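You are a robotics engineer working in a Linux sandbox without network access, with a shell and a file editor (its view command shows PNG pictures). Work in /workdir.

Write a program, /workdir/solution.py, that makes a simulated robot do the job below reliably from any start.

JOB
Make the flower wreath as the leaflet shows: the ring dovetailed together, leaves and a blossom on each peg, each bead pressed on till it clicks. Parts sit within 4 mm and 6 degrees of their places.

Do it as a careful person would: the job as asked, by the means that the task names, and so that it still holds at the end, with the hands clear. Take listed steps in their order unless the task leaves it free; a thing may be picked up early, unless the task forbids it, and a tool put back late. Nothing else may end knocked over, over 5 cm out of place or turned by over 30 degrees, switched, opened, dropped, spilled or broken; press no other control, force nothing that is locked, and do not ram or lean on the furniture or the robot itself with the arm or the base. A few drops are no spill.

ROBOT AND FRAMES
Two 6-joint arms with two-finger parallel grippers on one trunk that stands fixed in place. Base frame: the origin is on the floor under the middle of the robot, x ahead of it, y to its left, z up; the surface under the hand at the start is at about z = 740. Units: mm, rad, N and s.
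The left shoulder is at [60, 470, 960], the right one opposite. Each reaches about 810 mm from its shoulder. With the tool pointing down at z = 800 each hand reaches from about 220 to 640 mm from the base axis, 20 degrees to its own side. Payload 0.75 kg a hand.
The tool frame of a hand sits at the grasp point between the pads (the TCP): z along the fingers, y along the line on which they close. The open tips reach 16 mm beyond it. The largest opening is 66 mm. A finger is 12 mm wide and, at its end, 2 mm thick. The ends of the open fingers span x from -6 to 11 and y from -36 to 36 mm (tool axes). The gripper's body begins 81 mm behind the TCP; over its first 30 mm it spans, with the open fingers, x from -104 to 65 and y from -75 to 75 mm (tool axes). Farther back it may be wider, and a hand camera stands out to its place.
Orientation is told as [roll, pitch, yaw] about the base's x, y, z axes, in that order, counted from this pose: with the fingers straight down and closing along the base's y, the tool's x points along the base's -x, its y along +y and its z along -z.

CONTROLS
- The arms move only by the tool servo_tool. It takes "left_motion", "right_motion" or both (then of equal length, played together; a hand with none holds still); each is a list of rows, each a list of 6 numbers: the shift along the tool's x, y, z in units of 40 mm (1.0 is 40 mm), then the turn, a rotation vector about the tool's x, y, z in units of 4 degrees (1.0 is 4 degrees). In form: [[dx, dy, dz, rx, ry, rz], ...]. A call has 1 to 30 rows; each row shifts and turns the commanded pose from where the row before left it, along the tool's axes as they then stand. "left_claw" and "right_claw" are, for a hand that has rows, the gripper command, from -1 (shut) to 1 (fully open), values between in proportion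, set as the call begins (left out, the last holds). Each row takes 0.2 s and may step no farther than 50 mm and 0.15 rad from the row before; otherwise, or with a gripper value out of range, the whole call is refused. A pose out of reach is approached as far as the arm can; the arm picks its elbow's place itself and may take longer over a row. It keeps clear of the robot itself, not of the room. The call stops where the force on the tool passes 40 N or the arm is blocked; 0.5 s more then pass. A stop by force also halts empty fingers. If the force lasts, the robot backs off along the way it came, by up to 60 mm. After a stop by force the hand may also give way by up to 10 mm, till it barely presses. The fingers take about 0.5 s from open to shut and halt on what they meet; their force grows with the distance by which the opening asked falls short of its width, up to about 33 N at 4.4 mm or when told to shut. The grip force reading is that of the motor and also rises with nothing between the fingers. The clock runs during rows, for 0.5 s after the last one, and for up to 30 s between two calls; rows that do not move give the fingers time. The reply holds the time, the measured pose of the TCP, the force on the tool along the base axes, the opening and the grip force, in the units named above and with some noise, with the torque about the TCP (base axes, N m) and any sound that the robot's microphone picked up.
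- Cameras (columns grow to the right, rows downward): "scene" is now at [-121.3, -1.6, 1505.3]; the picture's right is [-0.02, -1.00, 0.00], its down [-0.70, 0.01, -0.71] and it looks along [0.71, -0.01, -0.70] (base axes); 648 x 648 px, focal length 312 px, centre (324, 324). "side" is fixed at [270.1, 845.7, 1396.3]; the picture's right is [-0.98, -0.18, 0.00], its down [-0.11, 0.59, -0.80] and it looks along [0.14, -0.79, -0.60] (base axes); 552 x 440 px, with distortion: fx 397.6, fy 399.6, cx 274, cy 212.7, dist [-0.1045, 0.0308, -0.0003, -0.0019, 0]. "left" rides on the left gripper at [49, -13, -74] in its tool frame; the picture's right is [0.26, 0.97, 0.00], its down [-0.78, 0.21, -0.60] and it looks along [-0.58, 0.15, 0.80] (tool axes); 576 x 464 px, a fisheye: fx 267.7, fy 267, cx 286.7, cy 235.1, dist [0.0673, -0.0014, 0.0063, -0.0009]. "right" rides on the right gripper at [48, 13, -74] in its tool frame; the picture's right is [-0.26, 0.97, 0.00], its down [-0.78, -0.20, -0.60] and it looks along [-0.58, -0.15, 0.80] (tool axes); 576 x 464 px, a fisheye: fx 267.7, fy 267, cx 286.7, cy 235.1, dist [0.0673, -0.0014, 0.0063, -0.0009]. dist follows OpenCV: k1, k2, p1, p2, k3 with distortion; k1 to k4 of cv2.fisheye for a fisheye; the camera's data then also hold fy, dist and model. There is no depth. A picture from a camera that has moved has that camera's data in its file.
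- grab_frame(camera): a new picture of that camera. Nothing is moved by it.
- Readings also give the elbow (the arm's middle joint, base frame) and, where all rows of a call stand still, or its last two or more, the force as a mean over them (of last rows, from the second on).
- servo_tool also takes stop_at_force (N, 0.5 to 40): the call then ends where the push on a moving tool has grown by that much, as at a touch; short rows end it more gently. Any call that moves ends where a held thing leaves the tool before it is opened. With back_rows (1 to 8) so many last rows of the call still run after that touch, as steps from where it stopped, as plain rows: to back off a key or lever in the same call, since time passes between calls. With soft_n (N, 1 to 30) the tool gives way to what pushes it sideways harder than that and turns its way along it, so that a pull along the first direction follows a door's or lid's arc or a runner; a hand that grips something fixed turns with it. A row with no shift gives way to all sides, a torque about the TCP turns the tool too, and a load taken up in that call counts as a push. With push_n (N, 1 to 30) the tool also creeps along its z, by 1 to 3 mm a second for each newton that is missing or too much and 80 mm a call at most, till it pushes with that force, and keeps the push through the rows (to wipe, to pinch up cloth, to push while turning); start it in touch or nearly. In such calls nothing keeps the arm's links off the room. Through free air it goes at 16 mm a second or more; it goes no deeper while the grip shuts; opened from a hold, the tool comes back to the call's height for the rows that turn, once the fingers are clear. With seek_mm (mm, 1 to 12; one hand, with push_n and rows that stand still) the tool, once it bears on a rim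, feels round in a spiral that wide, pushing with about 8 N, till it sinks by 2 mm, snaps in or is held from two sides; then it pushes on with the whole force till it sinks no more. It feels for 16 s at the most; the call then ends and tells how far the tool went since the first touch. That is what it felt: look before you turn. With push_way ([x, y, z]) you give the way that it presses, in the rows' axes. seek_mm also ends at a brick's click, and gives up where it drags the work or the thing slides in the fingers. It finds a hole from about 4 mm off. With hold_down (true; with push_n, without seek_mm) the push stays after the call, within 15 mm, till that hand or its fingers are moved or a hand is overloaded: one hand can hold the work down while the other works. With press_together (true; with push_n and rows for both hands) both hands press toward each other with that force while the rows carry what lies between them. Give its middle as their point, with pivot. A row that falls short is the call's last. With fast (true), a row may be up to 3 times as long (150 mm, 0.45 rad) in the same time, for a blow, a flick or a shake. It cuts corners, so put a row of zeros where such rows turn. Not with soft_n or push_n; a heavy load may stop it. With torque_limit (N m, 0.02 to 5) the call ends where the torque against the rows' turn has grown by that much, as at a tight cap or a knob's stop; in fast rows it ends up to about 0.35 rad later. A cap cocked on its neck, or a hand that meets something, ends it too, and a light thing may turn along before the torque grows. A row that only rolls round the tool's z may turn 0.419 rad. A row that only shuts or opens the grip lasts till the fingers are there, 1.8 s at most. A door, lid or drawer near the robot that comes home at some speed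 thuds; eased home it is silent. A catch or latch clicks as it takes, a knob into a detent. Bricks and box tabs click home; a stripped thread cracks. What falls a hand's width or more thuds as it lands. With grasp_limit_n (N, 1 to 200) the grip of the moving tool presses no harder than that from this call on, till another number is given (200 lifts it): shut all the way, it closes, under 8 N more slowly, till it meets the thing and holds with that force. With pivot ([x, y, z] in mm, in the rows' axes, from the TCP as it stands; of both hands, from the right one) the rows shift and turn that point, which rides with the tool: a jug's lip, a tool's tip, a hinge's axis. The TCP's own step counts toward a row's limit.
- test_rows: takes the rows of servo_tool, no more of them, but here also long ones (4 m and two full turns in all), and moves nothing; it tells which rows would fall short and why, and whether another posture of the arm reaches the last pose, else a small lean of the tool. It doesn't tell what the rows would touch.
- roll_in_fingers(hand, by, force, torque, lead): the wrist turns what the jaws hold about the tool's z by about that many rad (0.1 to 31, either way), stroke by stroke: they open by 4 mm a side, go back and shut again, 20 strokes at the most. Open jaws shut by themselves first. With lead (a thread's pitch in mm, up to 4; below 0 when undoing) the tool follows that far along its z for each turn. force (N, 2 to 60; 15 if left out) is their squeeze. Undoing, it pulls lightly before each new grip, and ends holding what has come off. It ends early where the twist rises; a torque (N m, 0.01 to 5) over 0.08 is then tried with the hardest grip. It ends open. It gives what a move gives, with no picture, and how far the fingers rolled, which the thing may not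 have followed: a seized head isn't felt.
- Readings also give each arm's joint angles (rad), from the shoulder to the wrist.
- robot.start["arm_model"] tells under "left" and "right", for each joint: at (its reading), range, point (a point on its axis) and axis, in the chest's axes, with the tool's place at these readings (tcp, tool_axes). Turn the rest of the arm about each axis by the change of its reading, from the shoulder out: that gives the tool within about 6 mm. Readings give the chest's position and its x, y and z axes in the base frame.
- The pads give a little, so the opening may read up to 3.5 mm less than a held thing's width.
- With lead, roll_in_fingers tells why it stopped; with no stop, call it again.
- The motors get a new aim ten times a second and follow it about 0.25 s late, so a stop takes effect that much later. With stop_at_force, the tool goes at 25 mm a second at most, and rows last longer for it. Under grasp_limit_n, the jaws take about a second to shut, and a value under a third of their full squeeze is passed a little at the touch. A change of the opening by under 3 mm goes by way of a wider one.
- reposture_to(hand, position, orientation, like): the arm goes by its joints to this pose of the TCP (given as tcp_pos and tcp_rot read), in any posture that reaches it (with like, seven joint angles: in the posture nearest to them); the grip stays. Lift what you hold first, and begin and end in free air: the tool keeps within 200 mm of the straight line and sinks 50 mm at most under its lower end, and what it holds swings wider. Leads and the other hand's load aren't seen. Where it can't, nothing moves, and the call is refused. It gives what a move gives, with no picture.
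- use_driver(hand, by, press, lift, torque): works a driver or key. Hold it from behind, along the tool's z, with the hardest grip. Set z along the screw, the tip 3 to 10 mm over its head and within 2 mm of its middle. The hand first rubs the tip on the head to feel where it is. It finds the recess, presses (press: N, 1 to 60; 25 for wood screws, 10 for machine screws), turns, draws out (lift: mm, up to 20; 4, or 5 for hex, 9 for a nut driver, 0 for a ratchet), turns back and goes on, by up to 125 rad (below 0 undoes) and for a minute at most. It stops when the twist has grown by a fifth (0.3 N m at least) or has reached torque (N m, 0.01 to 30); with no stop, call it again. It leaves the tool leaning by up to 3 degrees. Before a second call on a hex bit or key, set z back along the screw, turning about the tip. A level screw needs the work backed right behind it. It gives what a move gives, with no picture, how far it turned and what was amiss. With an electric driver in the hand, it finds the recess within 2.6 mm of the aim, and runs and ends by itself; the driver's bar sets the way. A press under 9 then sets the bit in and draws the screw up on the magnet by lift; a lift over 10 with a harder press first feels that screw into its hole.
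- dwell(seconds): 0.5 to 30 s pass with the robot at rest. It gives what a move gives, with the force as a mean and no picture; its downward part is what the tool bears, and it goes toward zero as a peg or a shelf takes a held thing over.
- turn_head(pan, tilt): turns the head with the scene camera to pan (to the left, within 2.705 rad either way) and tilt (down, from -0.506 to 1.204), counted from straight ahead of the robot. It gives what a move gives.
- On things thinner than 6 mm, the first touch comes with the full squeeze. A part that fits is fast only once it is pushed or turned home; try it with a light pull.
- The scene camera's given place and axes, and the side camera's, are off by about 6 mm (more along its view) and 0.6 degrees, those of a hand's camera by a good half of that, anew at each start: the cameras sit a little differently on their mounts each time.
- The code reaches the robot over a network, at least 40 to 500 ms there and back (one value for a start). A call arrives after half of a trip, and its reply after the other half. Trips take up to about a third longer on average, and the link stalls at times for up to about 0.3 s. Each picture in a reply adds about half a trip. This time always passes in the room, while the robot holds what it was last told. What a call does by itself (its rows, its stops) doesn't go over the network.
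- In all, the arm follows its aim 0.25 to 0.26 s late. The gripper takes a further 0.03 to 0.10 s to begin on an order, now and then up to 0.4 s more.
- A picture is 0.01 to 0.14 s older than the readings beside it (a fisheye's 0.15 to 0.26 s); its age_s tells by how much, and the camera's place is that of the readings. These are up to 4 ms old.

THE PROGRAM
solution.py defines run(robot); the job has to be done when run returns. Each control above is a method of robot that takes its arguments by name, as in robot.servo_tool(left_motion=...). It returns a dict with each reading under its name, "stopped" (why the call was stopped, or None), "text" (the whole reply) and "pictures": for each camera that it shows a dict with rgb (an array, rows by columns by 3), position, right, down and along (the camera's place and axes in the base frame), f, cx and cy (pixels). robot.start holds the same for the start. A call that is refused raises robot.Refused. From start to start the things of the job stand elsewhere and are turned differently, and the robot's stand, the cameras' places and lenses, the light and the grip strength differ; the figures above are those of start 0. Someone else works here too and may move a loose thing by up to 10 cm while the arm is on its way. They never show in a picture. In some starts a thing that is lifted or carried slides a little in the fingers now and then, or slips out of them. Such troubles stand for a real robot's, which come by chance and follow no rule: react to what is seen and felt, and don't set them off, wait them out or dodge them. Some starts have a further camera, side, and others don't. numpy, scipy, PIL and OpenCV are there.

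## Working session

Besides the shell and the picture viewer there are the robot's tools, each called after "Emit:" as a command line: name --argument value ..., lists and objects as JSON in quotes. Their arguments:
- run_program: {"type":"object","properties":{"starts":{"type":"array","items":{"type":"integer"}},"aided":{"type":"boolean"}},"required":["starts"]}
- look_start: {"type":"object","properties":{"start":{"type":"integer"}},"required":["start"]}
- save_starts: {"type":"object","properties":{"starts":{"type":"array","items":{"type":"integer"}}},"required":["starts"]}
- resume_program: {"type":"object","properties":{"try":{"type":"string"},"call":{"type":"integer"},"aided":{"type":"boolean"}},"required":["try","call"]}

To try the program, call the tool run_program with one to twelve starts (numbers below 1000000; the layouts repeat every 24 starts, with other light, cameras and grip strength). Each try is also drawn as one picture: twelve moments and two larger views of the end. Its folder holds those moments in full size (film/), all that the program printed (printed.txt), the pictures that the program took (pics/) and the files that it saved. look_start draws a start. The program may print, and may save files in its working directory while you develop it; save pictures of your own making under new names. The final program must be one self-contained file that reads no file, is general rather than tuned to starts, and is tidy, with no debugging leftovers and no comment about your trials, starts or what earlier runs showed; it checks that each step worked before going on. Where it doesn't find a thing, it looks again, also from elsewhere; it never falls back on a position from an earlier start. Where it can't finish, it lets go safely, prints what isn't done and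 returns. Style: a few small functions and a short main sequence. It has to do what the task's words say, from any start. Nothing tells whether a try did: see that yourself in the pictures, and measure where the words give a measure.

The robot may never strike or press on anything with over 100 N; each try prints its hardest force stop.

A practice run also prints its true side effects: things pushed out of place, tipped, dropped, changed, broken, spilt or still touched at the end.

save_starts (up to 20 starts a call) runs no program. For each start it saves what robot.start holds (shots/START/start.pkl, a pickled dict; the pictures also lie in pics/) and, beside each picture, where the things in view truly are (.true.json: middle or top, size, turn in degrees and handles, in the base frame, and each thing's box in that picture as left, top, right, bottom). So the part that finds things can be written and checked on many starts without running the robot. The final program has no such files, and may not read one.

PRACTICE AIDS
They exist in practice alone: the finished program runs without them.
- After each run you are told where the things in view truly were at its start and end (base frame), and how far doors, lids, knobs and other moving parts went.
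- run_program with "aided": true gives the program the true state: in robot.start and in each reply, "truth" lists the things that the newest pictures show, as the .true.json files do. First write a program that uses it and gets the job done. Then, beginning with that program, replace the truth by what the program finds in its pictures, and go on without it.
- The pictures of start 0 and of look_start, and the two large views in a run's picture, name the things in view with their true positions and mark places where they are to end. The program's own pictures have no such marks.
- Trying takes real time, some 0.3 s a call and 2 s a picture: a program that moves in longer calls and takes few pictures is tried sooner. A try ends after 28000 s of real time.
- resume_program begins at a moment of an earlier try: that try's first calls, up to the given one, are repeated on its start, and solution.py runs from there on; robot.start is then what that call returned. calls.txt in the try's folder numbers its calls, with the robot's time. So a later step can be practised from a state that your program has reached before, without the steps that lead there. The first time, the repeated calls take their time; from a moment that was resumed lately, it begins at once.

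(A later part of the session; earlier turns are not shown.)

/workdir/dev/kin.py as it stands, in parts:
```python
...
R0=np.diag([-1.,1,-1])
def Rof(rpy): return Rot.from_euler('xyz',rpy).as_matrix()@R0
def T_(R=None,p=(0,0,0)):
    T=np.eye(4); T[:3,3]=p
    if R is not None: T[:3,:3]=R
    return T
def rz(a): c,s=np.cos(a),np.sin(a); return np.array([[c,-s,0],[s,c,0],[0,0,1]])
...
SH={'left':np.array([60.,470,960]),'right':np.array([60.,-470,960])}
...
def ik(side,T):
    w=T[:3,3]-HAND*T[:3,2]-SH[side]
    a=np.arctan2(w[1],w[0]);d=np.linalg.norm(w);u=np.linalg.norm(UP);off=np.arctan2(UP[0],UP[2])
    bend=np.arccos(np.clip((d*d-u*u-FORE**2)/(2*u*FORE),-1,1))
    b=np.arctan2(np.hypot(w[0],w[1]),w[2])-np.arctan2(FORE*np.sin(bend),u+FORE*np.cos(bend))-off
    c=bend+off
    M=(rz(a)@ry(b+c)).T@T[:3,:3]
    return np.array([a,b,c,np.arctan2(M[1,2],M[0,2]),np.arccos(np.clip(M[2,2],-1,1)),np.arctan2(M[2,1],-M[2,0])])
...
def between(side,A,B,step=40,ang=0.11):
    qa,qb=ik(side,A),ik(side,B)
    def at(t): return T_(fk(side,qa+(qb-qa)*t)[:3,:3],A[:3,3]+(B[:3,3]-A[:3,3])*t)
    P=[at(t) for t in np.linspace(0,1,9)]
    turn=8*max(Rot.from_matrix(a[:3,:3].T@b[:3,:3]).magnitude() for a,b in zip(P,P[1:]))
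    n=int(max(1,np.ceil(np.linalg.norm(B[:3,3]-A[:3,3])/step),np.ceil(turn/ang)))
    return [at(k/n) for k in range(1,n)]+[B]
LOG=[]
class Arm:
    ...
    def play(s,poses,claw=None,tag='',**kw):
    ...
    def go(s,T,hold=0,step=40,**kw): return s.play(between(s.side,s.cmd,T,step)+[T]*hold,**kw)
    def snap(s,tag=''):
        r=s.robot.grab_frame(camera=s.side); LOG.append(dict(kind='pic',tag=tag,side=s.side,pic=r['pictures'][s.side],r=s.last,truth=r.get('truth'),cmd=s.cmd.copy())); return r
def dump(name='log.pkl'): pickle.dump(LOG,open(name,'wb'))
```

View /workdir/tmp/m.png

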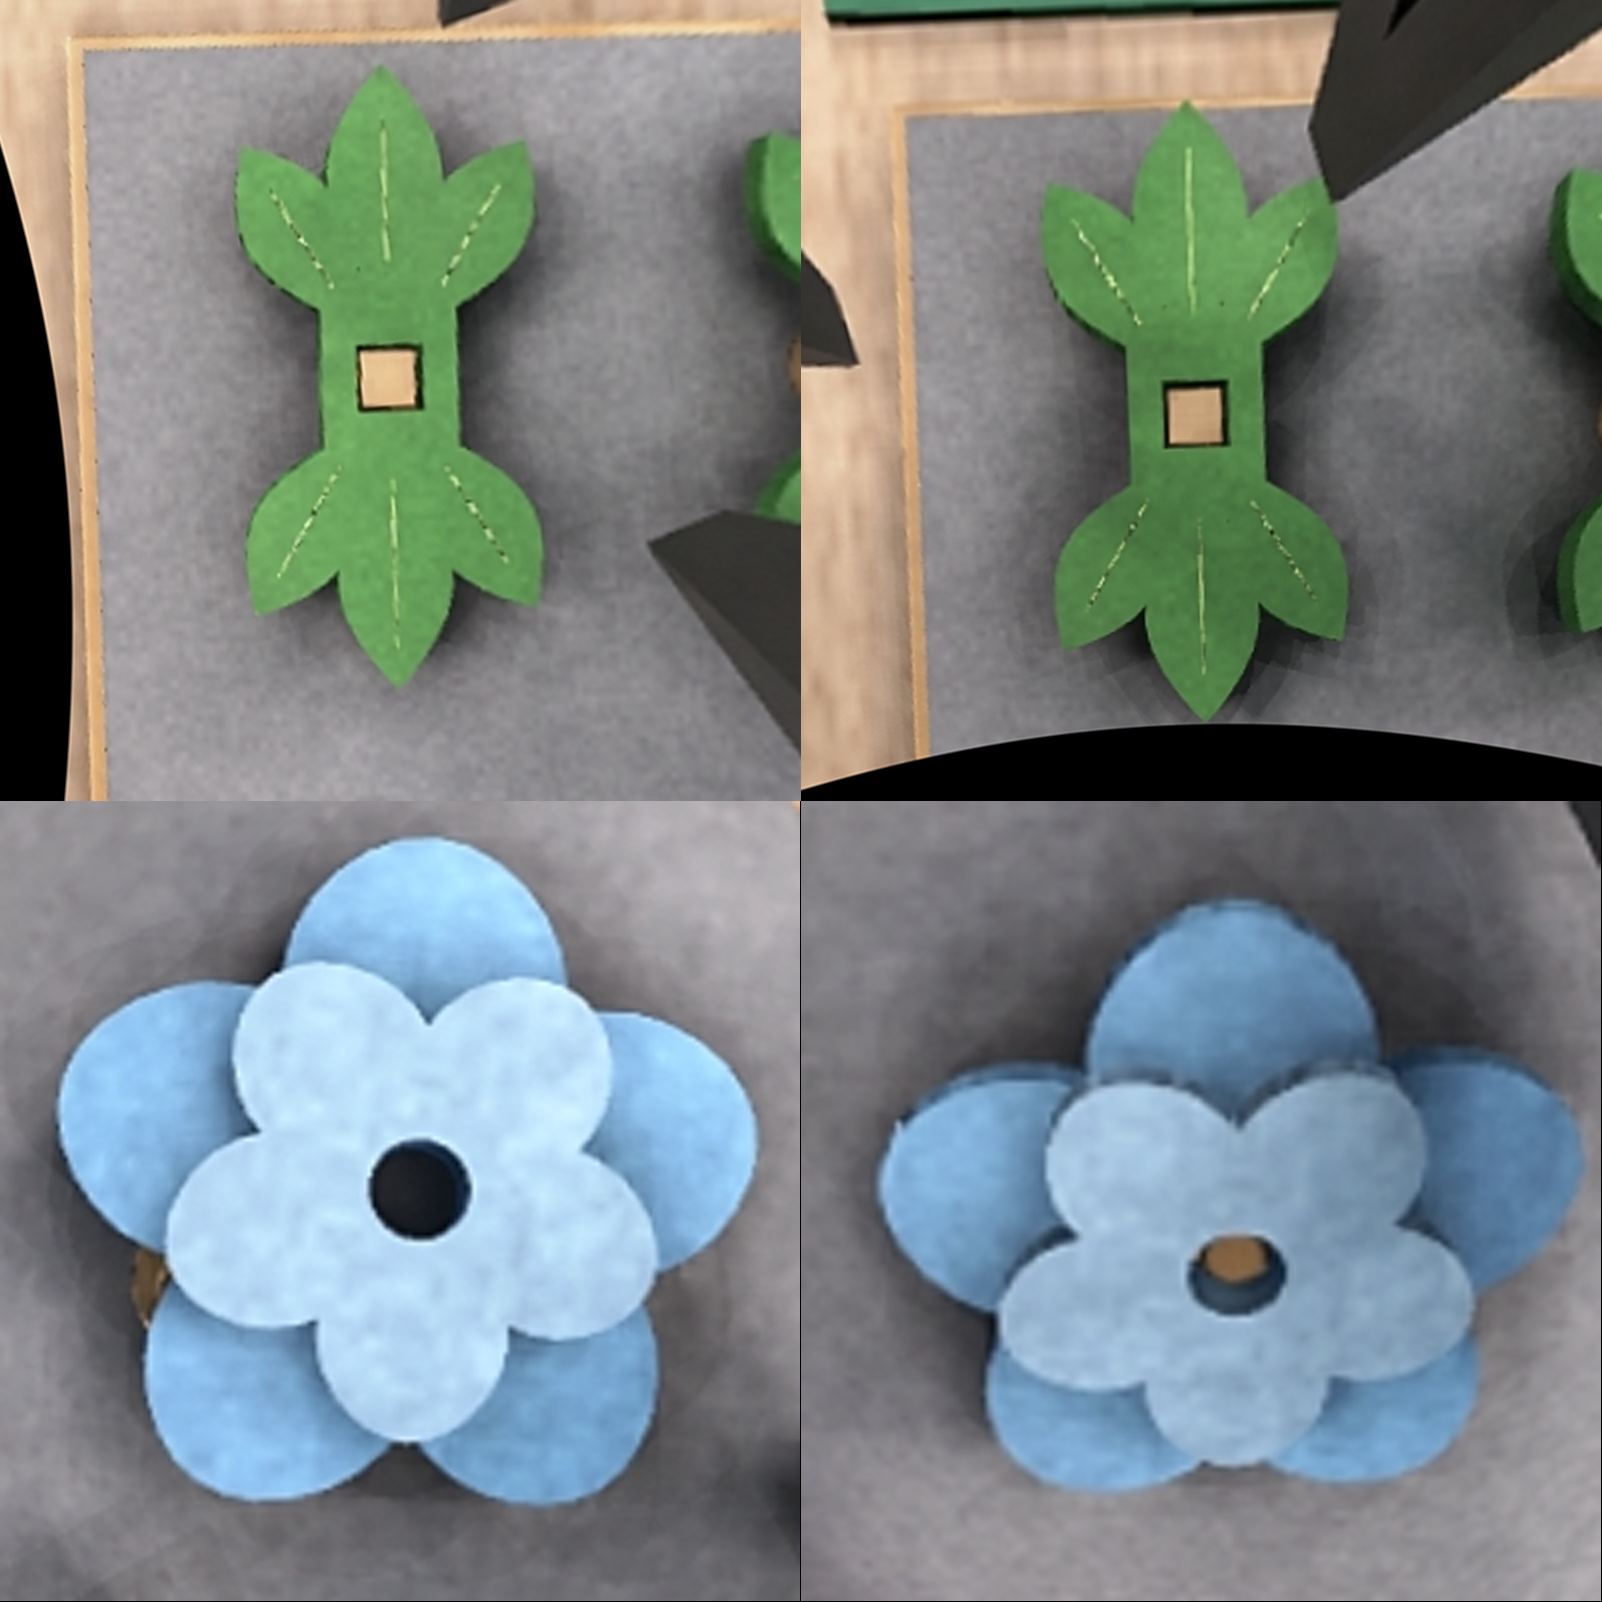

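```bash
cd /workdir
cat dev/kin.py > solution.py; cat >> solution.py <<'EOF'
def az(side,p): return np.arctan2(p[1]-SH[side][1],p[0]-SH[side][0])
def okay(side,T):
    q=ik(side,T); return np.linalg.norm(T[:3,3]-HAND*T[:3,2]-SH[side])<590 and q[4]>.5 and abs(q[5])<2.9
def look(A,p,dyaw,pitch,off,tag):
    R=Rof([0,pitch,az(A.side,p)+dyaw]); T=T_(R,np.array(p)-R@np.array(off,float))
    T[2,3]+=max(0,795-(T@[0,0,16,1])[2])
    if not okay(A.side,T): return
    if np.linalg.norm(A.cmd[:2,3]-T[:2,3])>80:
        U=T_(None,[0,0,30]);A.play(between(A.side,A.cmd,U@A.cmd)+between(A.side,U@A.cmd,U@T)+between(A.side,U@T,T)+[T]*3)
    else: A.go(T,hold=3)
    assert not A.last['stopped'] and 'out of reach' not in A.last['text']
    A.snap(tag)
def run(robot):
    L,R=Arm(robot,'left'),Arm(robot,'right')
    for A,y in((L,520),(R,-520)):
        A.go(T_(Rof([0,0,0]),[300,y,1000]))
        A.last=robot.reposture_to(hand=A.side,position=[300,y,980],orientation=[0,0,0]); A.cmd=T_(Rof([0,0,0]),[300,y,980])
    robot.turn_head(pan=0,tilt=0.9); tr=robot.grab_frame(camera='scene')['truth']
    tr=tr['things'] if isinstance(tr,dict) else tr
    LOG.append(dict(kind='truth',tag='',truth=tr))
    rng=np.random.default_rng(int(tr[0]['centre'][0]))
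    for A,y in((L,520),(R,-520)):
        things=[t for t in tr if np.hypot(*(np.array(t['centre'])-SH[A.side])[:2])<640 and t['centre'][0]<660]
        for t in things[:9]:
            p=t['centre'][:2]+[t['foot_top_z'][1]]
            far=np.hypot(*(np.array(p)-SH[A.side])[:2])>540
            look(A,p,0,-.45 if far else 0,(25,0,40),t['name'])
            look(A,p,rng.uniform(-2.5,2.5)*(0.2 if far else 1),-.4 if far else rng.uniform(-.35,.25),(20,0,50),t['name'])
        t=min([t for t in things if t['name'] in('ring segment','leaf spray')],key=lambda t:abs(np.hypot(*(np.array(t['centre'])-SH[A.side])[:2])-490))
        look(A,t['centre'],0,0,(20,0,40),'fine0');T=A.cmd.copy()
        for k in range(10):
            A.go(T_(None,rng.normal(size=3)*[4,4,2]+[0,0,4])@T,hold=2);A.snap('fine')
        A.go(T_(None,[0,0,30])@T,hold=2);T=A.cmd.copy()
        if A is L:
            for k in range(10): A.go(T,tag='same')
            a=az('left',T[:3,3])
            for k in range(15): A.go(T_(None,rz(a)@[.3*k,0,0])@T,tag='rad')
            for k in range(15): A.go(T_(None,rz(a)@[4.2,.3*k,0])@T,tag='tan')
            for k in range(8):
                A.cmd=T_(None,rng.normal(size=3)*3)@T
                A.last=robot.reposture_to(hand='left',position=A.cmd[:3,3].tolist(),orientation=Rot.from_matrix(T[:3,:3]@R0).as_euler('xyz').tolist())
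                LOG.append(dict(kind='move',tag='repo',side='left',cmd=A.cmd.copy(),r=A.last))
        A.go(T_(None,[0,0,80])@T); A.go(T_(Rof([0,0,0]),[380,y*1.25,900]));A.go(T_(Rof([0,.2,0]),[380,y*1.25,850]))
        for c in (1,.3,-.3,-.7):
            A.go(A.cmd,hold=4,claw=c);A.snap('finger')
        A.go(T_(Rof([0,0,0]),[300,y,980]),claw=1)
    dump()
EOF
```

```text
(no output)
```

Emit:
run_program --starts '[4,7,14,18,28]' --aided true

```text
start 4: the program ran to its end; ended at 249 s after 178 calls; force stops 0; side effects: none; picture: runs/007_start4/film.png
truly, at the start (base frame, mm): bow segment middle [559.0, -52.0, 756.0], turned -106.0 degrees; ring segment middle [418.0, -113.0, 758.0], turned -37.0 degrees; leaf spray middle [553.0, -258.0, 762.0], turned -90.0 degrees; felt blossom middle [486.0, -453.0, 763.0], turned -67.0 degrees; ring segment middle [515.0, 228.0, 765.0], turned 0.0 degrees; leaf spray middle [473.0, -259.0, 762.0], turned -90.0 degrees; felt blossom middle [540.0, -372.0, 763.0], turned -44.0 degrees; ring segment middle [633.0, 322.0, 762.0], turned -157.0 degrees; leaf spray middle [393.0, -259.0, 762.0], turned -90.0 degrees; felt blossom middle [434.0, -372.0, 763.0], turned -21.0 degrees; ring segment middle [339.0, 482.0, 755.0], turned -107.0 degrees; leaf spray middle [313.0, -260.0, 762.0], turned -90.0 degrees; felt blossom middle [384.0, -453.0, 763.0], turned 2.0 degrees; ring segment middle [421.0, 44.0, 758.0], turned 92.0 degrees; leaf spray middle [350.0, 316.0, 762.0], turned 0.0 degrees; felt blossom middle [328.0, -373.0, 763.0], turned 25.0 degrees
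truly, at the end (base frame, mm): bow segment middle [559.0, -52.0, 756.0], turned -106.0 degrees; ring segment middle [418.0, -113.0, 758.0], turned -37.0 degrees; leaf spray middle [553.0, -258.0, 762.0], turned -90.0 degrees; felt blossom middle [486.0, -453.0, 763.0], turned -67.0 degrees; ring segment middle [515.0, 228.0, 765.0], turned 0.0 degrees; leaf spray middle [473.0, -259.0, 762.0], turned -90.0 degrees; felt blossom middle [540.0, -372.0, 763.0], turned -44.0 degrees; ring segment middle [633.0, 322.0, 762.0], turned -157.0 degrees; leaf spray middle [393.0, -259.0, 762.0], turned -90.0 degrees; felt blossom middle [434.0, -372.0, 763.0], turned -21.0 degrees; ring segment middle [339.0, 482.0, 755.0], turned -107.0 degrees; leaf spray middle [313.0, -260.0, 762.0], turned -90.0 degrees; felt blossom middle [384.0, -453.0, 763.0], turned 2.0 degrees; ring segment middle [421.0, 44.0, 758.0], turned 92.0 degrees; leaf spray middle [350.0, 316.0, 762.0], turned 0.0 degrees; felt blossom middle [328.0, -373.0, 763.0], turned 25.0 degrees

start 7: the program ran to its end; ended at 247 s after 178 calls; force stops 0; side effects: none; picture: runs/007_start7/film.png
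truly, at the start (base frame, mm): bow segment middle [503.0, -95.0, 756.0], turned 162.0 degrees; ring segment middle [687.0, 279.0, 755.0], turned 83.0 degrees; leaf spray middle [617.0, -315.0, 762.0], turned -91.0 degrees; felt blossom middle [547.0, -508.0, 763.0], turned -68.0 degrees; ring segment middle [561.0, 100.0, 765.0], turned -66.0 degrees; leaf spray middle [537.0, -314.0, 762.0], turned -91.0 degrees; felt blossom middle [602.0, -428.0, 763.0], turned -45.0 degrees; ring segment middle [556.0, 214.0, 765.0], turned -172.0 degrees; leaf spray middle [457.0, -313.0, 762.0], turned -91.0 degrees; felt blossom middle [496.0, -426.0, 763.0], turned -22.0 degrees; ring segment middle [368.0, -21.0, 758.0], turned -93.0 degrees; leaf spray middle [377.0, -312.0, 762.0], turned -91.0 degrees; felt blossom middle [445.0, -506.0, 763.0], turned 1.0 degrees; ring segment middle [357.0, 124.0, 765.0], turned 95.0 degrees; leaf spray middle [400.0, 266.0, 762.0], turned 0.0 degrees; felt blossom middle [390.0, -425.0, 763.0], turned 24.0 degrees
truly, at the end (base frame, mm): bow segment middle [503.0, -95.0, 756.0], turned 162.0 degrees; ring segment middle [687.0, 279.0, 755.0], turned 83.0 degrees; leaf spray middle [617.0, -315.0, 762.0], turned -91.0 degrees; felt blossom middle [547.0, -508.0, 763.0], turned -68.0 degrees; ring segment middle [561.0, 100.0, 765.0], turned -66.0 degrees; leaf spray middle [537.0, -314.0, 762.0], turned -91.0 degrees; felt blossom middle [602.0, -428.0, 763.0], turned -45.0 degrees; ring segment middle [556.0, 214.0, 765.0], turned -172.0 degrees; leaf spray middle [457.0, -313.0, 762.0], turned -91.0 degrees; felt blossom middle [496.0, -426.0, 763.0], turned -22.0 degrees; ring segment middle [368.0, -21.0, 758.0], turned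 -93.0 degrees; leaf spray middle [377.0, -312.0, 762.0], turned -91.0 degrees; felt blossom middle [445.0, -506.0, 763.0], turned 1.0 degrees; ring segment middle [357.0, 124.0, 765.0], turned 95.0 degrees; leaf spray middle [400.0, 266.0, 762.0], turned 0.0 degrees; felt blossom middle [390.0, -425.0, 763.0], turned 24.0 degrees

start 14: the program ran to its end; ended at 208 s after 180 calls; force stops 0; side effects: none; picture: runs/007_start14/film.png
truly, at the start (base frame, mm): bow segment middle [544.0, -95.0, 756.0], turned -112.0 degrees; ring segment middle [353.0, -97.0, 758.0], turned 20.0 degrees; leaf spray middle [605.0, -300.0, 762.0], turned -90.0 degrees; felt blossom middle [537.0, -494.0, 763.0], turned -67.0 degrees; ring segment middle [387.0, 72.0, 765.0], turned 3.0 degrees; leaf spray middle [525.0, -300.0, 762.0], turned -90.0 degrees; felt blossom middle [591.0, -413.0, 763.0], turned -44.0 degrees; ring segment middle [690.0, 249.0, 755.0], turned -83.0 degrees; leaf spray middle [445.0, -300.0, 762.0], turned -90.0 degrees; felt blossom middle [486.0, -413.0, 763.0], turned -21.0 degrees; ring segment middle [534.0, 47.0, 763.0], turned -151.0 degrees; leaf spray middle [365.0, -300.0, 762.0], turned -90.0 degrees; felt blossom middle [435.0, -493.0, 763.0], turned 2.0 degrees; ring segment middle [477.0, 412.0, 761.0], turned -81.0 degrees; leaf spray middle [400.0, 266.0, 762.0], turned 0.0 degrees; felt blossom middle [379.0, -413.0, 763.0], turned 25.0 degrees
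truly, at the end (base frame, mm): bow segment middle [544.0, -95.0, 756.0], turned -112.0 degrees; ring segment middle [353.0, -97.0, 758.0], turned 20.0 degrees; leaf spray middle [605.0, -300.0, 762.0], turned -90.0 degrees; felt blossom middle [537.0, -494.0, 763.0], turned -67.0 degrees; ring segment middle [387.0, 72.0, 765.0], turned 3.0 degrees; leaf spray middle [525.0, -300.0, 762.0], turned -90.0 degrees; felt blossom middle [591.0, -413.0, 763.0], turned -44.0 degrees; ring segment middle [690.0, 249.0, 755.0], turned -83.0 degrees; leaf spray middle [445.0, -300.0, 762.0], turned -90.0 degrees; felt blossom middle [486.0, -413.0, 763.0], turned -21.0 degrees; ring segment middle [534.0, 47.0, 763.0], turned -151.0 degrees; leaf spray middle [365.0, -300.0, 762.0], turned -90.0 degrees; felt blossom middle [435.0, -493.0, 763.0], turned 2.0 degrees; ring segment middle [477.0, 412.0, 761.0], turned -81.0 degrees; leaf spray middle [400.0, 266.0, 762.0], turned 0.0 degrees; felt blossom middle [379.0, -413.0, 763.0], turned 25.0 degrees

start 18: the program ran to its end; ended at 216 s after 178 calls; force stops 0; side effects: none; picture: runs/007_start18/film.png
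truly, at the start (base frame, mm): bow segment middle [658.0, -105.0, 756.0], turned -87.0 degrees; ring segment middle [616.0, 189.0, 765.0], turned 130.0 degrees; leaf spray middle [665.0, -277.0, 762.0], turned -93.0 degrees; felt blossom middle [585.0, -466.0, 763.0], turned -70.0 degrees; ring segment middle [427.0, -56.0, 758.0], turned -28.0 degrees; leaf spray middle [585.0, -272.0, 762.0], turned -93.0 degrees; felt blossom middle [644.0, -389.0, 763.0], turned -47.0 degrees; ring segment middle [630.0, 57.0, 758.0], turned 165.0 degrees; leaf spray middle [505.0, -267.0, 762.0], turned -93.0 degrees; felt blossom middle [539.0, -383.0, 763.0], turned -24.0 degrees; ring segment middle [482.0, 110.0, 765.0], turned 126.0 degrees; leaf spray middle [425.0, -262.0, 762.0], turned -93.0 degrees; felt blossom middle [483.0, -459.0, 763.0], turned -1.0 degrees; ring segment middle [437.0, 464.0, 755.0], turned -142.0 degrees; leaf spray middle [450.0, 316.0, 762.0], turned 0.0 degrees; felt blossom middle [432.0, -376.0, 763.0], turned 22.0 degrees
truly, at the end (base frame, mm): bow segment middle [658.0, -105.0, 756.0], turned -87.0 degrees; ring segment middle [616.0, 189.0, 765.0], turned 130.0 degrees; leaf spray middle [665.0, -277.0, 762.0], turned -93.0 degrees; felt blossom middle [585.0, -466.0, 763.0], turned -70.0 degrees; ring segment middle [427.0, -56.0, 758.0], turned -28.0 degrees; leaf spray middle [585.0, -272.0, 762.0], turned -93.0 degrees; felt blossom middle [644.0, -389.0, 763.0], turned -47.0 degrees; ring segment middle [630.0, 57.0, 758.0], turned 165.0 degrees; leaf spray middle [505.0, -267.0, 762.0], turned -93.0 degrees; felt blossom middle [539.0, -383.0, 763.0], turned -24.0 degrees; ring segment middle [482.0, 110.0, 765.0], turned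 126.0 degrees; leaf spray middle [425.0, -262.0, 762.0], turned -93.0 degrees; felt blossom middle [483.0, -459.0, 763.0], turned -1.0 degrees; ring segment middle [437.0, 464.0, 755.0], turned -142.0 degrees; leaf spray middle [450.0, 316.0, 762.0], turned 0.0 degrees; felt blossom middle [432.0, -376.0, 763.0], turned 22.0 degrees

start 28: the program ran to its end; ended at 287 s after 178 calls; force stops 0; side effects: none; picture: runs/007_start28/film.png
truly, at the start (base frame, mm): bow segment middle [559.0, -52.0, 756.0], turned -106.0 degrees; ring segment middle [418.0, -113.0, 758.0], turned -37.0 degrees; leaf spray middle [553.0, -258.0, 762.0], turned -90.0 degrees; felt blossom middle [486.0, -453.0, 763.0], turned -67.0 degrees; ring segment middle [515.0, 228.0, 765.0], turned 0.0 degrees; leaf spray middle [473.0, -259.0, 762.0], turned -90.0 degrees; felt blossom middle [540.0, -372.0, 763.0], turned -44.0 degrees; ring segment middle [633.0, 322.0, 762.0], turned -157.0 degrees; leaf spray middle [393.0, -259.0, 762.0], turned -90.0 degrees; felt blossom middle [434.0, -372.0, 763.0], turned -21.0 degrees; ring segment middle [339.0, 482.0, 755.0], turned -107.0 degrees; leaf spray middle [313.0, -260.0, 762.0], turned -90.0 degrees; felt blossom middle [384.0, -453.0, 763.0], turned 2.0 degrees; ring segment middle [421.0, 44.0, 758.0], turned 92.0 degrees; leaf spray middle [350.0, 316.0, 762.0], turned 0.0 degrees; felt blossom middle [328.0, -373.0, 763.0], turned 25.0 degrees
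truly, at the end (base frame, mm): bow segment middle [559.0, -52.0, 756.0], turned -106.0 degrees; ring segment middle [418.0, -113.0, 758.0], turned -37.0 degrees; leaf spray middle [553.0, -258.0, 762.0], turned -90.0 degrees; felt blossom middle [486.0, -453.0, 763.0], turned -67.0 degrees; ring segment middle [515.0, 228.0, 765.0], turned 0.0 degrees; leaf spray middle [473.0, -259.0, 762.0], turned -90.0 degrees; felt blossom middle [540.0, -372.0, 763.0], turned -44.0 degrees; ring segment middle [633.0, 322.0, 762.0], turned -157.0 degrees; leaf spray middle [393.0, -259.0, 762.0], turned -90.0 degrees; felt blossom middle [434.0, -372.0, 763.0], turned -21.0 degrees; ring segment middle [339.0, 482.0, 755.0], turned -107.0 degrees; leaf spray middle [313.0, -260.0, 762.0], turned -90.0 degrees; felt blossom middle [384.0, -453.0, 763.0], turned 2.0 degrees; ring segment middle [421.0, 44.0, 758.0], turned 92.0 degrees; leaf spray middle [350.0, 316.0, 762.0], turned 0.0 degrees; felt blossom middle [328.0, -373.0, 763.0], turned 25.0 degrees
```

```bash
cd /workdir; ls; ls dev runs; cat dev/kin.py; cat dev/cam.py; cat dev/mont.py
```

```text
dev
pics
runs
shots
solution.py
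start0
tmp
dev:
base0.py
beads.json
cam.py
fitseg.py
kin.py
mont.py

runs:
003_start0
004_start0
004_start1
004_start2
004_start3
005_start0
005_start24
005_start48
006_start0
006_start24
006_start48
007_start14
007_start18
007_start28
007_start4
007_start7
import numpy as np, pickle, time
from scipy.spatial.transform import Rotation as Rot
R0=np.diag([-1.,1,-1])
def Rof(rpy): return Rot.from_euler('xyz',rpy).as_matrix()@R0
def T_(R=None,p=(0,0,0)):
    T=np.eye(4); T[:3,3]=p
    if R is not None: T[:3,:3]=R
    return T
def rz(a): c,s=np.cos(a),np.sin(a); return np.array([[c,-s,0],[s,c,0],[0,0,1]])
def ry(a): c,s=np.cos(a),np.sin(a); return np.array([[c,0,s],[0,1,0],[-s,0,c]])
def rx(a): c,s=np.cos(a),np.sin(a); return np.array([[1,0,0],[0,c,-s],[0,s,c]])
SH={'left':np.array([60.,470,960]),'right':np.array([60.,-470,960])}
SG={'left':np.array([-1,1,1,-1,1,-1]),'right':np.ones(6)}
UP=np.array([59.55,0,300]);FORE=300.;HAND=199.75
def fk(side,q):
    T=T_(rz(q[0])@ry(q[1]),SH[side])@T_(ry(q[2])@rz(q[3]),UP)@T_(ry(q[4])@rz(q[5]),(0,0,FORE))@T_(None,(0,0,HAND))
    return T
def ik(side,T):
    w=T[:3,3]-HAND*T[:3,2]-SH[side]
    a=np.arctan2(w[1],w[0]);d=np.linalg.norm(w);u=np.linalg.norm(UP);off=np.arctan2(UP[0],UP[2])
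    bend=np.arccos(np.clip((d*d-u*u-FORE**2)/(2*u*FORE),-1,1))
    b=np.arctan2(np.hypot(w[0],w[1]),w[2])-np.arctan2(FORE*np.sin(bend),u+FORE*np.cos(bend))-off
    c=bend+off
    M=(rz(a)@ry(b+c)).T@T[:3,:3]
    return np.array([a,b,c,np.arctan2(M[1,2],M[0,2]),np.arccos(np.clip(M[2,2],-1,1)),np.arctan2(M[2,1],-M[2,0])])
def readT(r,side): return T_(Rof(r[side+'_tcp_rot']),r[side+'_tcp_pos'])
def readq(r,side): return np.delete(np.array(r[side+'_joint angles']),2)*SG[side]
def row(A,B):
    D=np.linalg.inv(A)@B
    return [float(x) for x in list(D[:3,3]/40)+list(np.degrees(Rot.from_matrix(D[:3,:3]).as_rotvec())/4)]
def between(side,A,B,step=40,ang=0.11):
    qa,qb=ik(side,A),ik(side,B)
    def at(t): return T_(fk(side,qa+(qb-qa)*t)[:3,:3],A[:3,3]+(B[:3,3]-A[:3,3])*t)
    P=[at(t) for t in np.linspace(0,1,9)]
    turn=8*max(Rot.from_matrix(a[:3,:3].T@b[:3,:3]).magnitude() for a,b in zip(P,P[1:]))
    n=int(max(1,np.ceil(np.linalg.norm(B[:3,3]-A[:3,3])/step),np.ceil(turn/ang)))
    return [at(k/n) for k in range(1,n)]+[B]
LOG=[]
class Arm:
    def __init__(s,robot,side):
        s.robot,s.side=robot,side; s.last=robot.start; s.cmd=readT(s.last,side)
    def play(s,poses,claw=None,tag='',**kw):
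        while poses:
            rows=[]
            for P in poses[:30]: rows.append(row(s.cmd,P)); s.cmd=P
            poses=poses[30:]
            a={s.side+'_motion':rows}
            if claw is not None: a[s.side+'_claw']=claw
            s.last=s.robot.servo_tool(**a,**kw)
        LOG.append(dict(kind='move',tag=tag,side=s.side,cmd=s.cmd.copy(),r=s.last))
        return s.last
    def go(s,T,hold=0,step=40,**kw): return s.play(between(s.side,s.cmd,T,step)+[T]*hold,**kw)
    def snap(s,tag=''):
        r=s.robot.grab_frame(camera=s.side); LOG.append(dict(kind='pic',tag=tag,side=s.side,pic=r['pictures'][s.side],r=s.last,truth=r.get('truth'),cmd=s.cmd.copy())); return r
def dump(name='log.pkl'): pickle.dump(LOG,open(name,'wb'))
import numpy as np, cv2, json
def camT(p):
    T=np.eye(4);M=np.array([p['right'],p['down'],p['along']],float).T
    u,_,v=np.linalg.svd(M);T[:3,:3]=u@v;T[:3,3]=p['position'];return T
def proj(p,X):
    X=np.asarray(X,float);x,y,z=X[...,0],X[...,1],X[...,2];m=p.get('model')
    if m=='fisheye':
        r=np.hypot(x,y)+1e-9;t=np.arctan2(r,z);k=p['dist'];t2=t*t
        s=t*(1+t2*(k[0]+t2*(k[1]+t2*(k[2]+t2*k[3]))))/r;a,b=x*s,y*s
    else:
        a,b=x/z,y/z
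        if m=='radial':
            k=p['dist'];r2=a*a+b*b;g=1+k[0]*r2+k[1]*r2*r2
            a,b=a*g+2*k[2]*a*b+k[3]*(r2+2*a*a),b*g+k[2]*(r2+2*b*b)+2*k[3]*a*b
    return np.stack([p['f']*a+p['cx'],p.get('fy',p['f'])*b+p['cy']],-1)
def rays(p,uv):
    uv=np.asarray(uv,float);a=(uv[...,0]-p['cx'])/p['f'];b=(uv[...,1]-p['cy'])/p.get('fy',p['f']);m=p.get('model')
    if m=='fisheye':
        d=np.hypot(a,b)+1e-9;t=d.copy();k=p['dist']
        for _ in range(12): t2=t*t;t=d/(1+t2*(k[0]+t2*(k[1]+t2*(k[2]+t2*k[3]))))
        return np.stack([a/d*np.sin(t),b/d*np.sin(t),np.cos(t)],-1)
    if m=='radial':
        k=p['dist'];a0,b0=a,b
        for _ in range(8): r2=a*a+b*b;g=1+k[0]*r2+k[1]*r2*r2;a,b=a0/g,b0/g
    v=np.stack([a,b,np.ones_like(a)],-1);return v/np.linalg.norm(v,axis=-1,keepdims=True)
def ap(T,X): return np.asarray(X)@T[:3,:3].T+T[:3,3]
def onplane(p,uv,z,T=None):
    T=camT(p) if T is None else T
    d=rays(p,uv)@T[:3,:3].T;return T[:3,3]+d*((z-T[2,3])/d[...,2])[...,None]
def loadpic(f):
    p=json.load(open(f[:-4]+'.json'));p['rgb']=cv2.imread(f)[...,::-1].copy();return p
import sys,cv2,numpy as np
def mont(ims,cols,out,sc=1):
    ims=[cv2.resize(i,None,fx=sc,fy=sc,interpolation=cv2.INTER_CUBIC if sc>1 else cv2.INTER_AREA) if sc!=1 else i for i in ims]
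    h=max(i.shape[0] for i in ims);w=max(i.shape[1] for i in ims)
    rows=(len(ims)+cols-1)//cols
    M=np.zeros((rows*h,cols*w,3),np.uint8)
    for k,i in enumerate(ims): M[k//cols*h:k//cols*h+i.shape[0],k%cols*w:k%cols*w+i.shape[1]]=i
    cv2.imwrite(out,M)
if __name__=='__main__':
    cols=int(sys.argv[1]);sc=float(sys.argv[2]);ims=[]
    for f in sys.argv[3:]:
        i=cv2.imread(f); cv2.putText(i,f.split('/')[-1][:-4],(5,20),0,.6,(0,255,255),2); ims.append(i)
    mont(ims,cols,'/workdir/tmp/m.png',sc)
```

```bash
cd /workdir; cat solution.py | sed -n '150,400p'; cat dev/fitseg.py
```

```text
import sys; sys.path.insert(0,'/workdir/dev')
from kin import *
from cam import *
from mont import *
from scipy.optimize import least_squares
from scipy.ndimage import map_coordinates
np.set_printoptions(precision=2,suppress=True,linewidth=220)
inv=np.linalg.inv
def ortho(p,T,c,half,res,z):
    g=np.arange(-half,half+1e-6,res);X=np.stack(np.broadcast_arrays(c[0]+g[None,:],c[1]-g[:,None],z),-1)
    uv=proj(p,ap(inv(T),X)).astype(np.float32);return cv2.remap(p['rgb'],uv[...,0],uv[...,1],cv2.INTER_CUBIC)
N=['ri','ro','th','gt','gs','tl','tn','tw','sl','sn','sw','rt','rs']
S0=np.array([74,116,9,.3,.3,12,6,9,12.5,6.5,9.5,95,95.])
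def corners(S):
    ri,ro,th,gt,gs,tl,tn,tw,sl,sn,sw,rt,rs=S
    def E(a,r,t): return np.array([r*np.cos(a)-t*np.sin(a),r*np.sin(a)+t*np.cos(a)])
    h=np.pi/6
    P=[E(a,ro,0) for a in np.linspace(-h+gt/ro,h-gs/ro,41)]+[E(h,rs+sn,-gs),E(h,rs+sw,-sl),E(h,rs-sw,-sl),E(h,rs-sn,-gs)]
    P+=[E(a,ri,0) for a in np.linspace(h-gs/ri,-h+gt/ri,31)]+[E(-h,rt-tn,gt),E(-h,rt-tw,-tl),E(-h,rt+tw,-tl),E(-h,rt+tn,gt)]
    return np.array(P)-[95,0]
C0=corners(S0);ln=np.linalg.norm(np.roll(C0,-1,0)-C0,axis=1)
IDX=np.concatenate([[i]*(1 if l<5 else 6) for i,l in enumerate(ln)]);FR=np.concatenate([[.5] if l<5 else np.linspace(.15,.85,6) for l in ln])
def samples(S):
    C=corners(S);D=np.roll(C,-1,0)-C;P=C[IDX]+D[IDX]*FR[:,None];t=D[IDX]/np.linalg.norm(D[IDX],axis=1)[:,None]
    n=len(P);return np.vstack([np.c_[P,np.full(n,S[2])],np.c_[P,np.zeros(n)]]),np.tile(np.c_[t,np.zeros(n)],(2,1))
def dT(x): return T_(Rot.from_rotvec(x[3:]).as_matrix(),x[:3])
def measure(p,T,S,L):
    X,t=samples(S);o=np.c_[t[:,1],-t[:,0],t[:,2]];n=len(X)//2;C=inv(T)[:3,3]
    front=((C-X)*o).sum(1)>0;u=proj(p,ap(T,X));tt=proj(p,ap(T,X+.1*t))-u;nn=np.c_[-tt[:,1],tt[:,0]]/np.linalg.norm(tt,axis=1)[:,None]
    gap=np.tile(np.abs(((u[:n]-u[n:])*nn[:n]).sum(1)),2);top=np.arange(2*n)<n
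    ok=(top&~front)|(front&(gap>4))
    Cn=corners(S).astype(np.float32)
    for i in np.where(ok&~top)[0]:
        for f in(.3,.6,1):
            Y=X[i]+(C-X[i])*f*S[2]/(C[2])
            if cv2.pointPolygonTest(Cn,(float(Y[0]),float(Y[1])),True)>-.2: ok[i]=False
    s=np.arange(-L-2,L+2.01,.25);G=u[:,None]+nn[:,None]*s[None,:,None]
    I=np.stack([map_coordinates(p['rgb'][...,c].astype(float),[G[...,1],G[...,0]],order=1) for c in range(3)],-1)
    D=I[:,:-6]-I[:,6:];s=s[3:-3];g=np.linalg.norm(D,axis=-1)
    sil=~(top&front);red=np.log((I[...,0]+8)/(I[...,1]+I[...,2]+16));pol=red[:,:-6]-red[:,6:]
    g2=g*np.where(sil[:,None],np.clip(pol/.03,0,1),1)*(np.abs(s)<=np.where(front,np.minimum(L,gap/2),L)[:,None])
    k=g2.argmax(1).clip(3,len(s)-4);r=np.arange(len(k));W=np.stack([g[r,k+j] for j in range(-3,4)],1);W=W-W.min(1)[:,None]+1e-6
    d=s[k]+(W*np.arange(-3,4)).sum(1)/W.sum(1)*.25
    fing=cv2.dilate(((p['rgb'].max(2)<75)&(np.ptp(p['rgb'],axis=2)<12)).astype(np.uint8)*(np.arange(464)>155)[:,None].astype(np.uint8),np.ones((9,9)))
    ok&=(g2[r,k]>12)&(u[:,1]>5)&(map_coordinates(fing,[u[:,1],u[:,0]],order=0,cval=1)==0)
    return np.where(ok)[0],(u+nn*d[:,None])[ok],nn[ok]
def init(p,c,yaw,z,E):
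    T=E@camT(p);o=ortho(p,T,c,110,1,z+9).astype(np.float32);w=np.clip((o[...,0]-o[...,2])/(o.sum(2)+10)*10,0,1);best=(-1e9,)
    for a in yaw+np.radians(np.arange(-8,9,2)):
      for sc in(.9,.95,1,1.05,1.1):
        m=np.zeros((161,161),np.float32);Q=C0@rz(a)[:2,:2].T*sc;cv2.fillPoly(m,[(np.c_[80+Q[:,0],80-Q[:,1]]*16).astype(np.int32)],1,shift=4)
        m-=cv2.GaussianBlur(m,(0,0),4);r=cv2.matchTemplate(w,m,cv2.TM_CCORR);_,v,_,l=cv2.minMaxLoc(r)
        if v>best[0]:best=(v,a,l)
    return inv(T)@T_(rz(best[1]),[c[0]+best[2][0]-30,c[1]-best[2][1]+30,z])
if __name__=='__main__':
    V=[]
    for s in(0,24,48):
        P=[e for e in pickle.load(open(f'runs/006_start{s}/log.pkl','rb')) if e['kind']=='pic']
        for k in list(range(6))+list(range(45,51)):
            c,yaw,z=([477,-112],-59,743) if k<6 else([392,114],50,750)
            t=T_(None,P[k]['r'][P[k]['side']+'_tcp_pos']);E=t@T_(Rot.from_rotvec(np.radians([4.3,1.2,-4]) if k<6 else [0,0,0]).as_matrix())@inv(t)
            V.append(dict(s=s,k=k,p=P[k]['pic'],r=P[k]['r'],side=P[k]['side'],T=init(P[k]['pic'],c,np.radians(yaw+90),z,E)))
    S=S0.copy()
    for it,L in enumerate((12,8,6,5,4,3,2,2,1.5)):
        for v in V:
            v['m']=i,e,n=measure(v['p'],v['T'],S,L);X=samples(S)[0][i]
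            x=least_squares(lambda x:((proj(v['p'],ap(v['T']@dT(x),X))-e)*n).sum(1),np.zeros(6),loss='cauchy',f_scale=L/5).x;v['T']=v['T']@dT(x)
        if it>=1:
          for rep in range(4):
            H=np.zeros((len(S),)*2);b=np.zeros(len(S));X=samples(S)[0];Xs=[samples(S+1e-3*np.eye(len(S))[j])[0] for j in range(len(S))]
            for v in V:
                i,e,n=v['m'];f=lambda T,X:((proj(v['p'],ap(T,X[i]))-e)*n).sum(1);r=f(v['T'],X);w=1/np.sqrt(1+(r/(L/5))**2)
                Jp=np.stack([(f(v['T']@dT(1e-5*np.eye(6)[j]),X)-r)/1e-5 for j in range(6)],1)*w[:,None];Js=np.stack([(f(v['T'],Y)-r)/1e-3 for Y in Xs],1)*w[:,None]
                A=np.linalg.pinv(Jp);v['u']=(A,Js,r*w);Jr=Js-Jp@(A@Js);H+=Jr.T@Jr;b+=Jr.T@(r*w);v['rms']=np.median(abs(r))*1.48
            c=np.zeros(len(S));c[:2]=.5;H+=1e6*np.outer(c,c);b+=1e6*c*(c@S-95);d=-np.linalg.solve(H,b);S=S+d
            for v in V: A,Js,r=v['u'];v['T']=v['T']@dT(-A@(r+Js@d))
    print(dict(zip(N,S.round(2).tolist())));print(np.array([v['rms'] for v in V]))
    ims=[]
    for v in V:
        W=camT(v['p'])@v['T'];print(v['s'],v['k'],W[:3,3],np.degrees(Rot.from_matrix(W[:3,:3]).as_euler('zyx'))[::-1])
        if v['s']==24 and v['k'] in(1,2):
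            o=ortho(v['p'],inv(v['T']),(0,0),100,.25,0);g=o[...,1].astype(np.float32);g=(g-cv2.medianBlur(o[...,1],15))*(cv2.erode((o[...,0]<.85*o[...,1]).astype(np.uint8),np.ones((3,3))));F=np.abs(np.fft.fft2(g,(8192,8192))[:260,:260]);yy,xx=np.mgrid[:260,:260];F[np.hypot(yy,xx)<170]=0;k=np.unravel_index(F.argmax(),F.shape);print('grid pitch',8192*.25/np.hypot(*k))
    pickle.dump((S,V),open('tmp/segfit.pkl','wb'))
```

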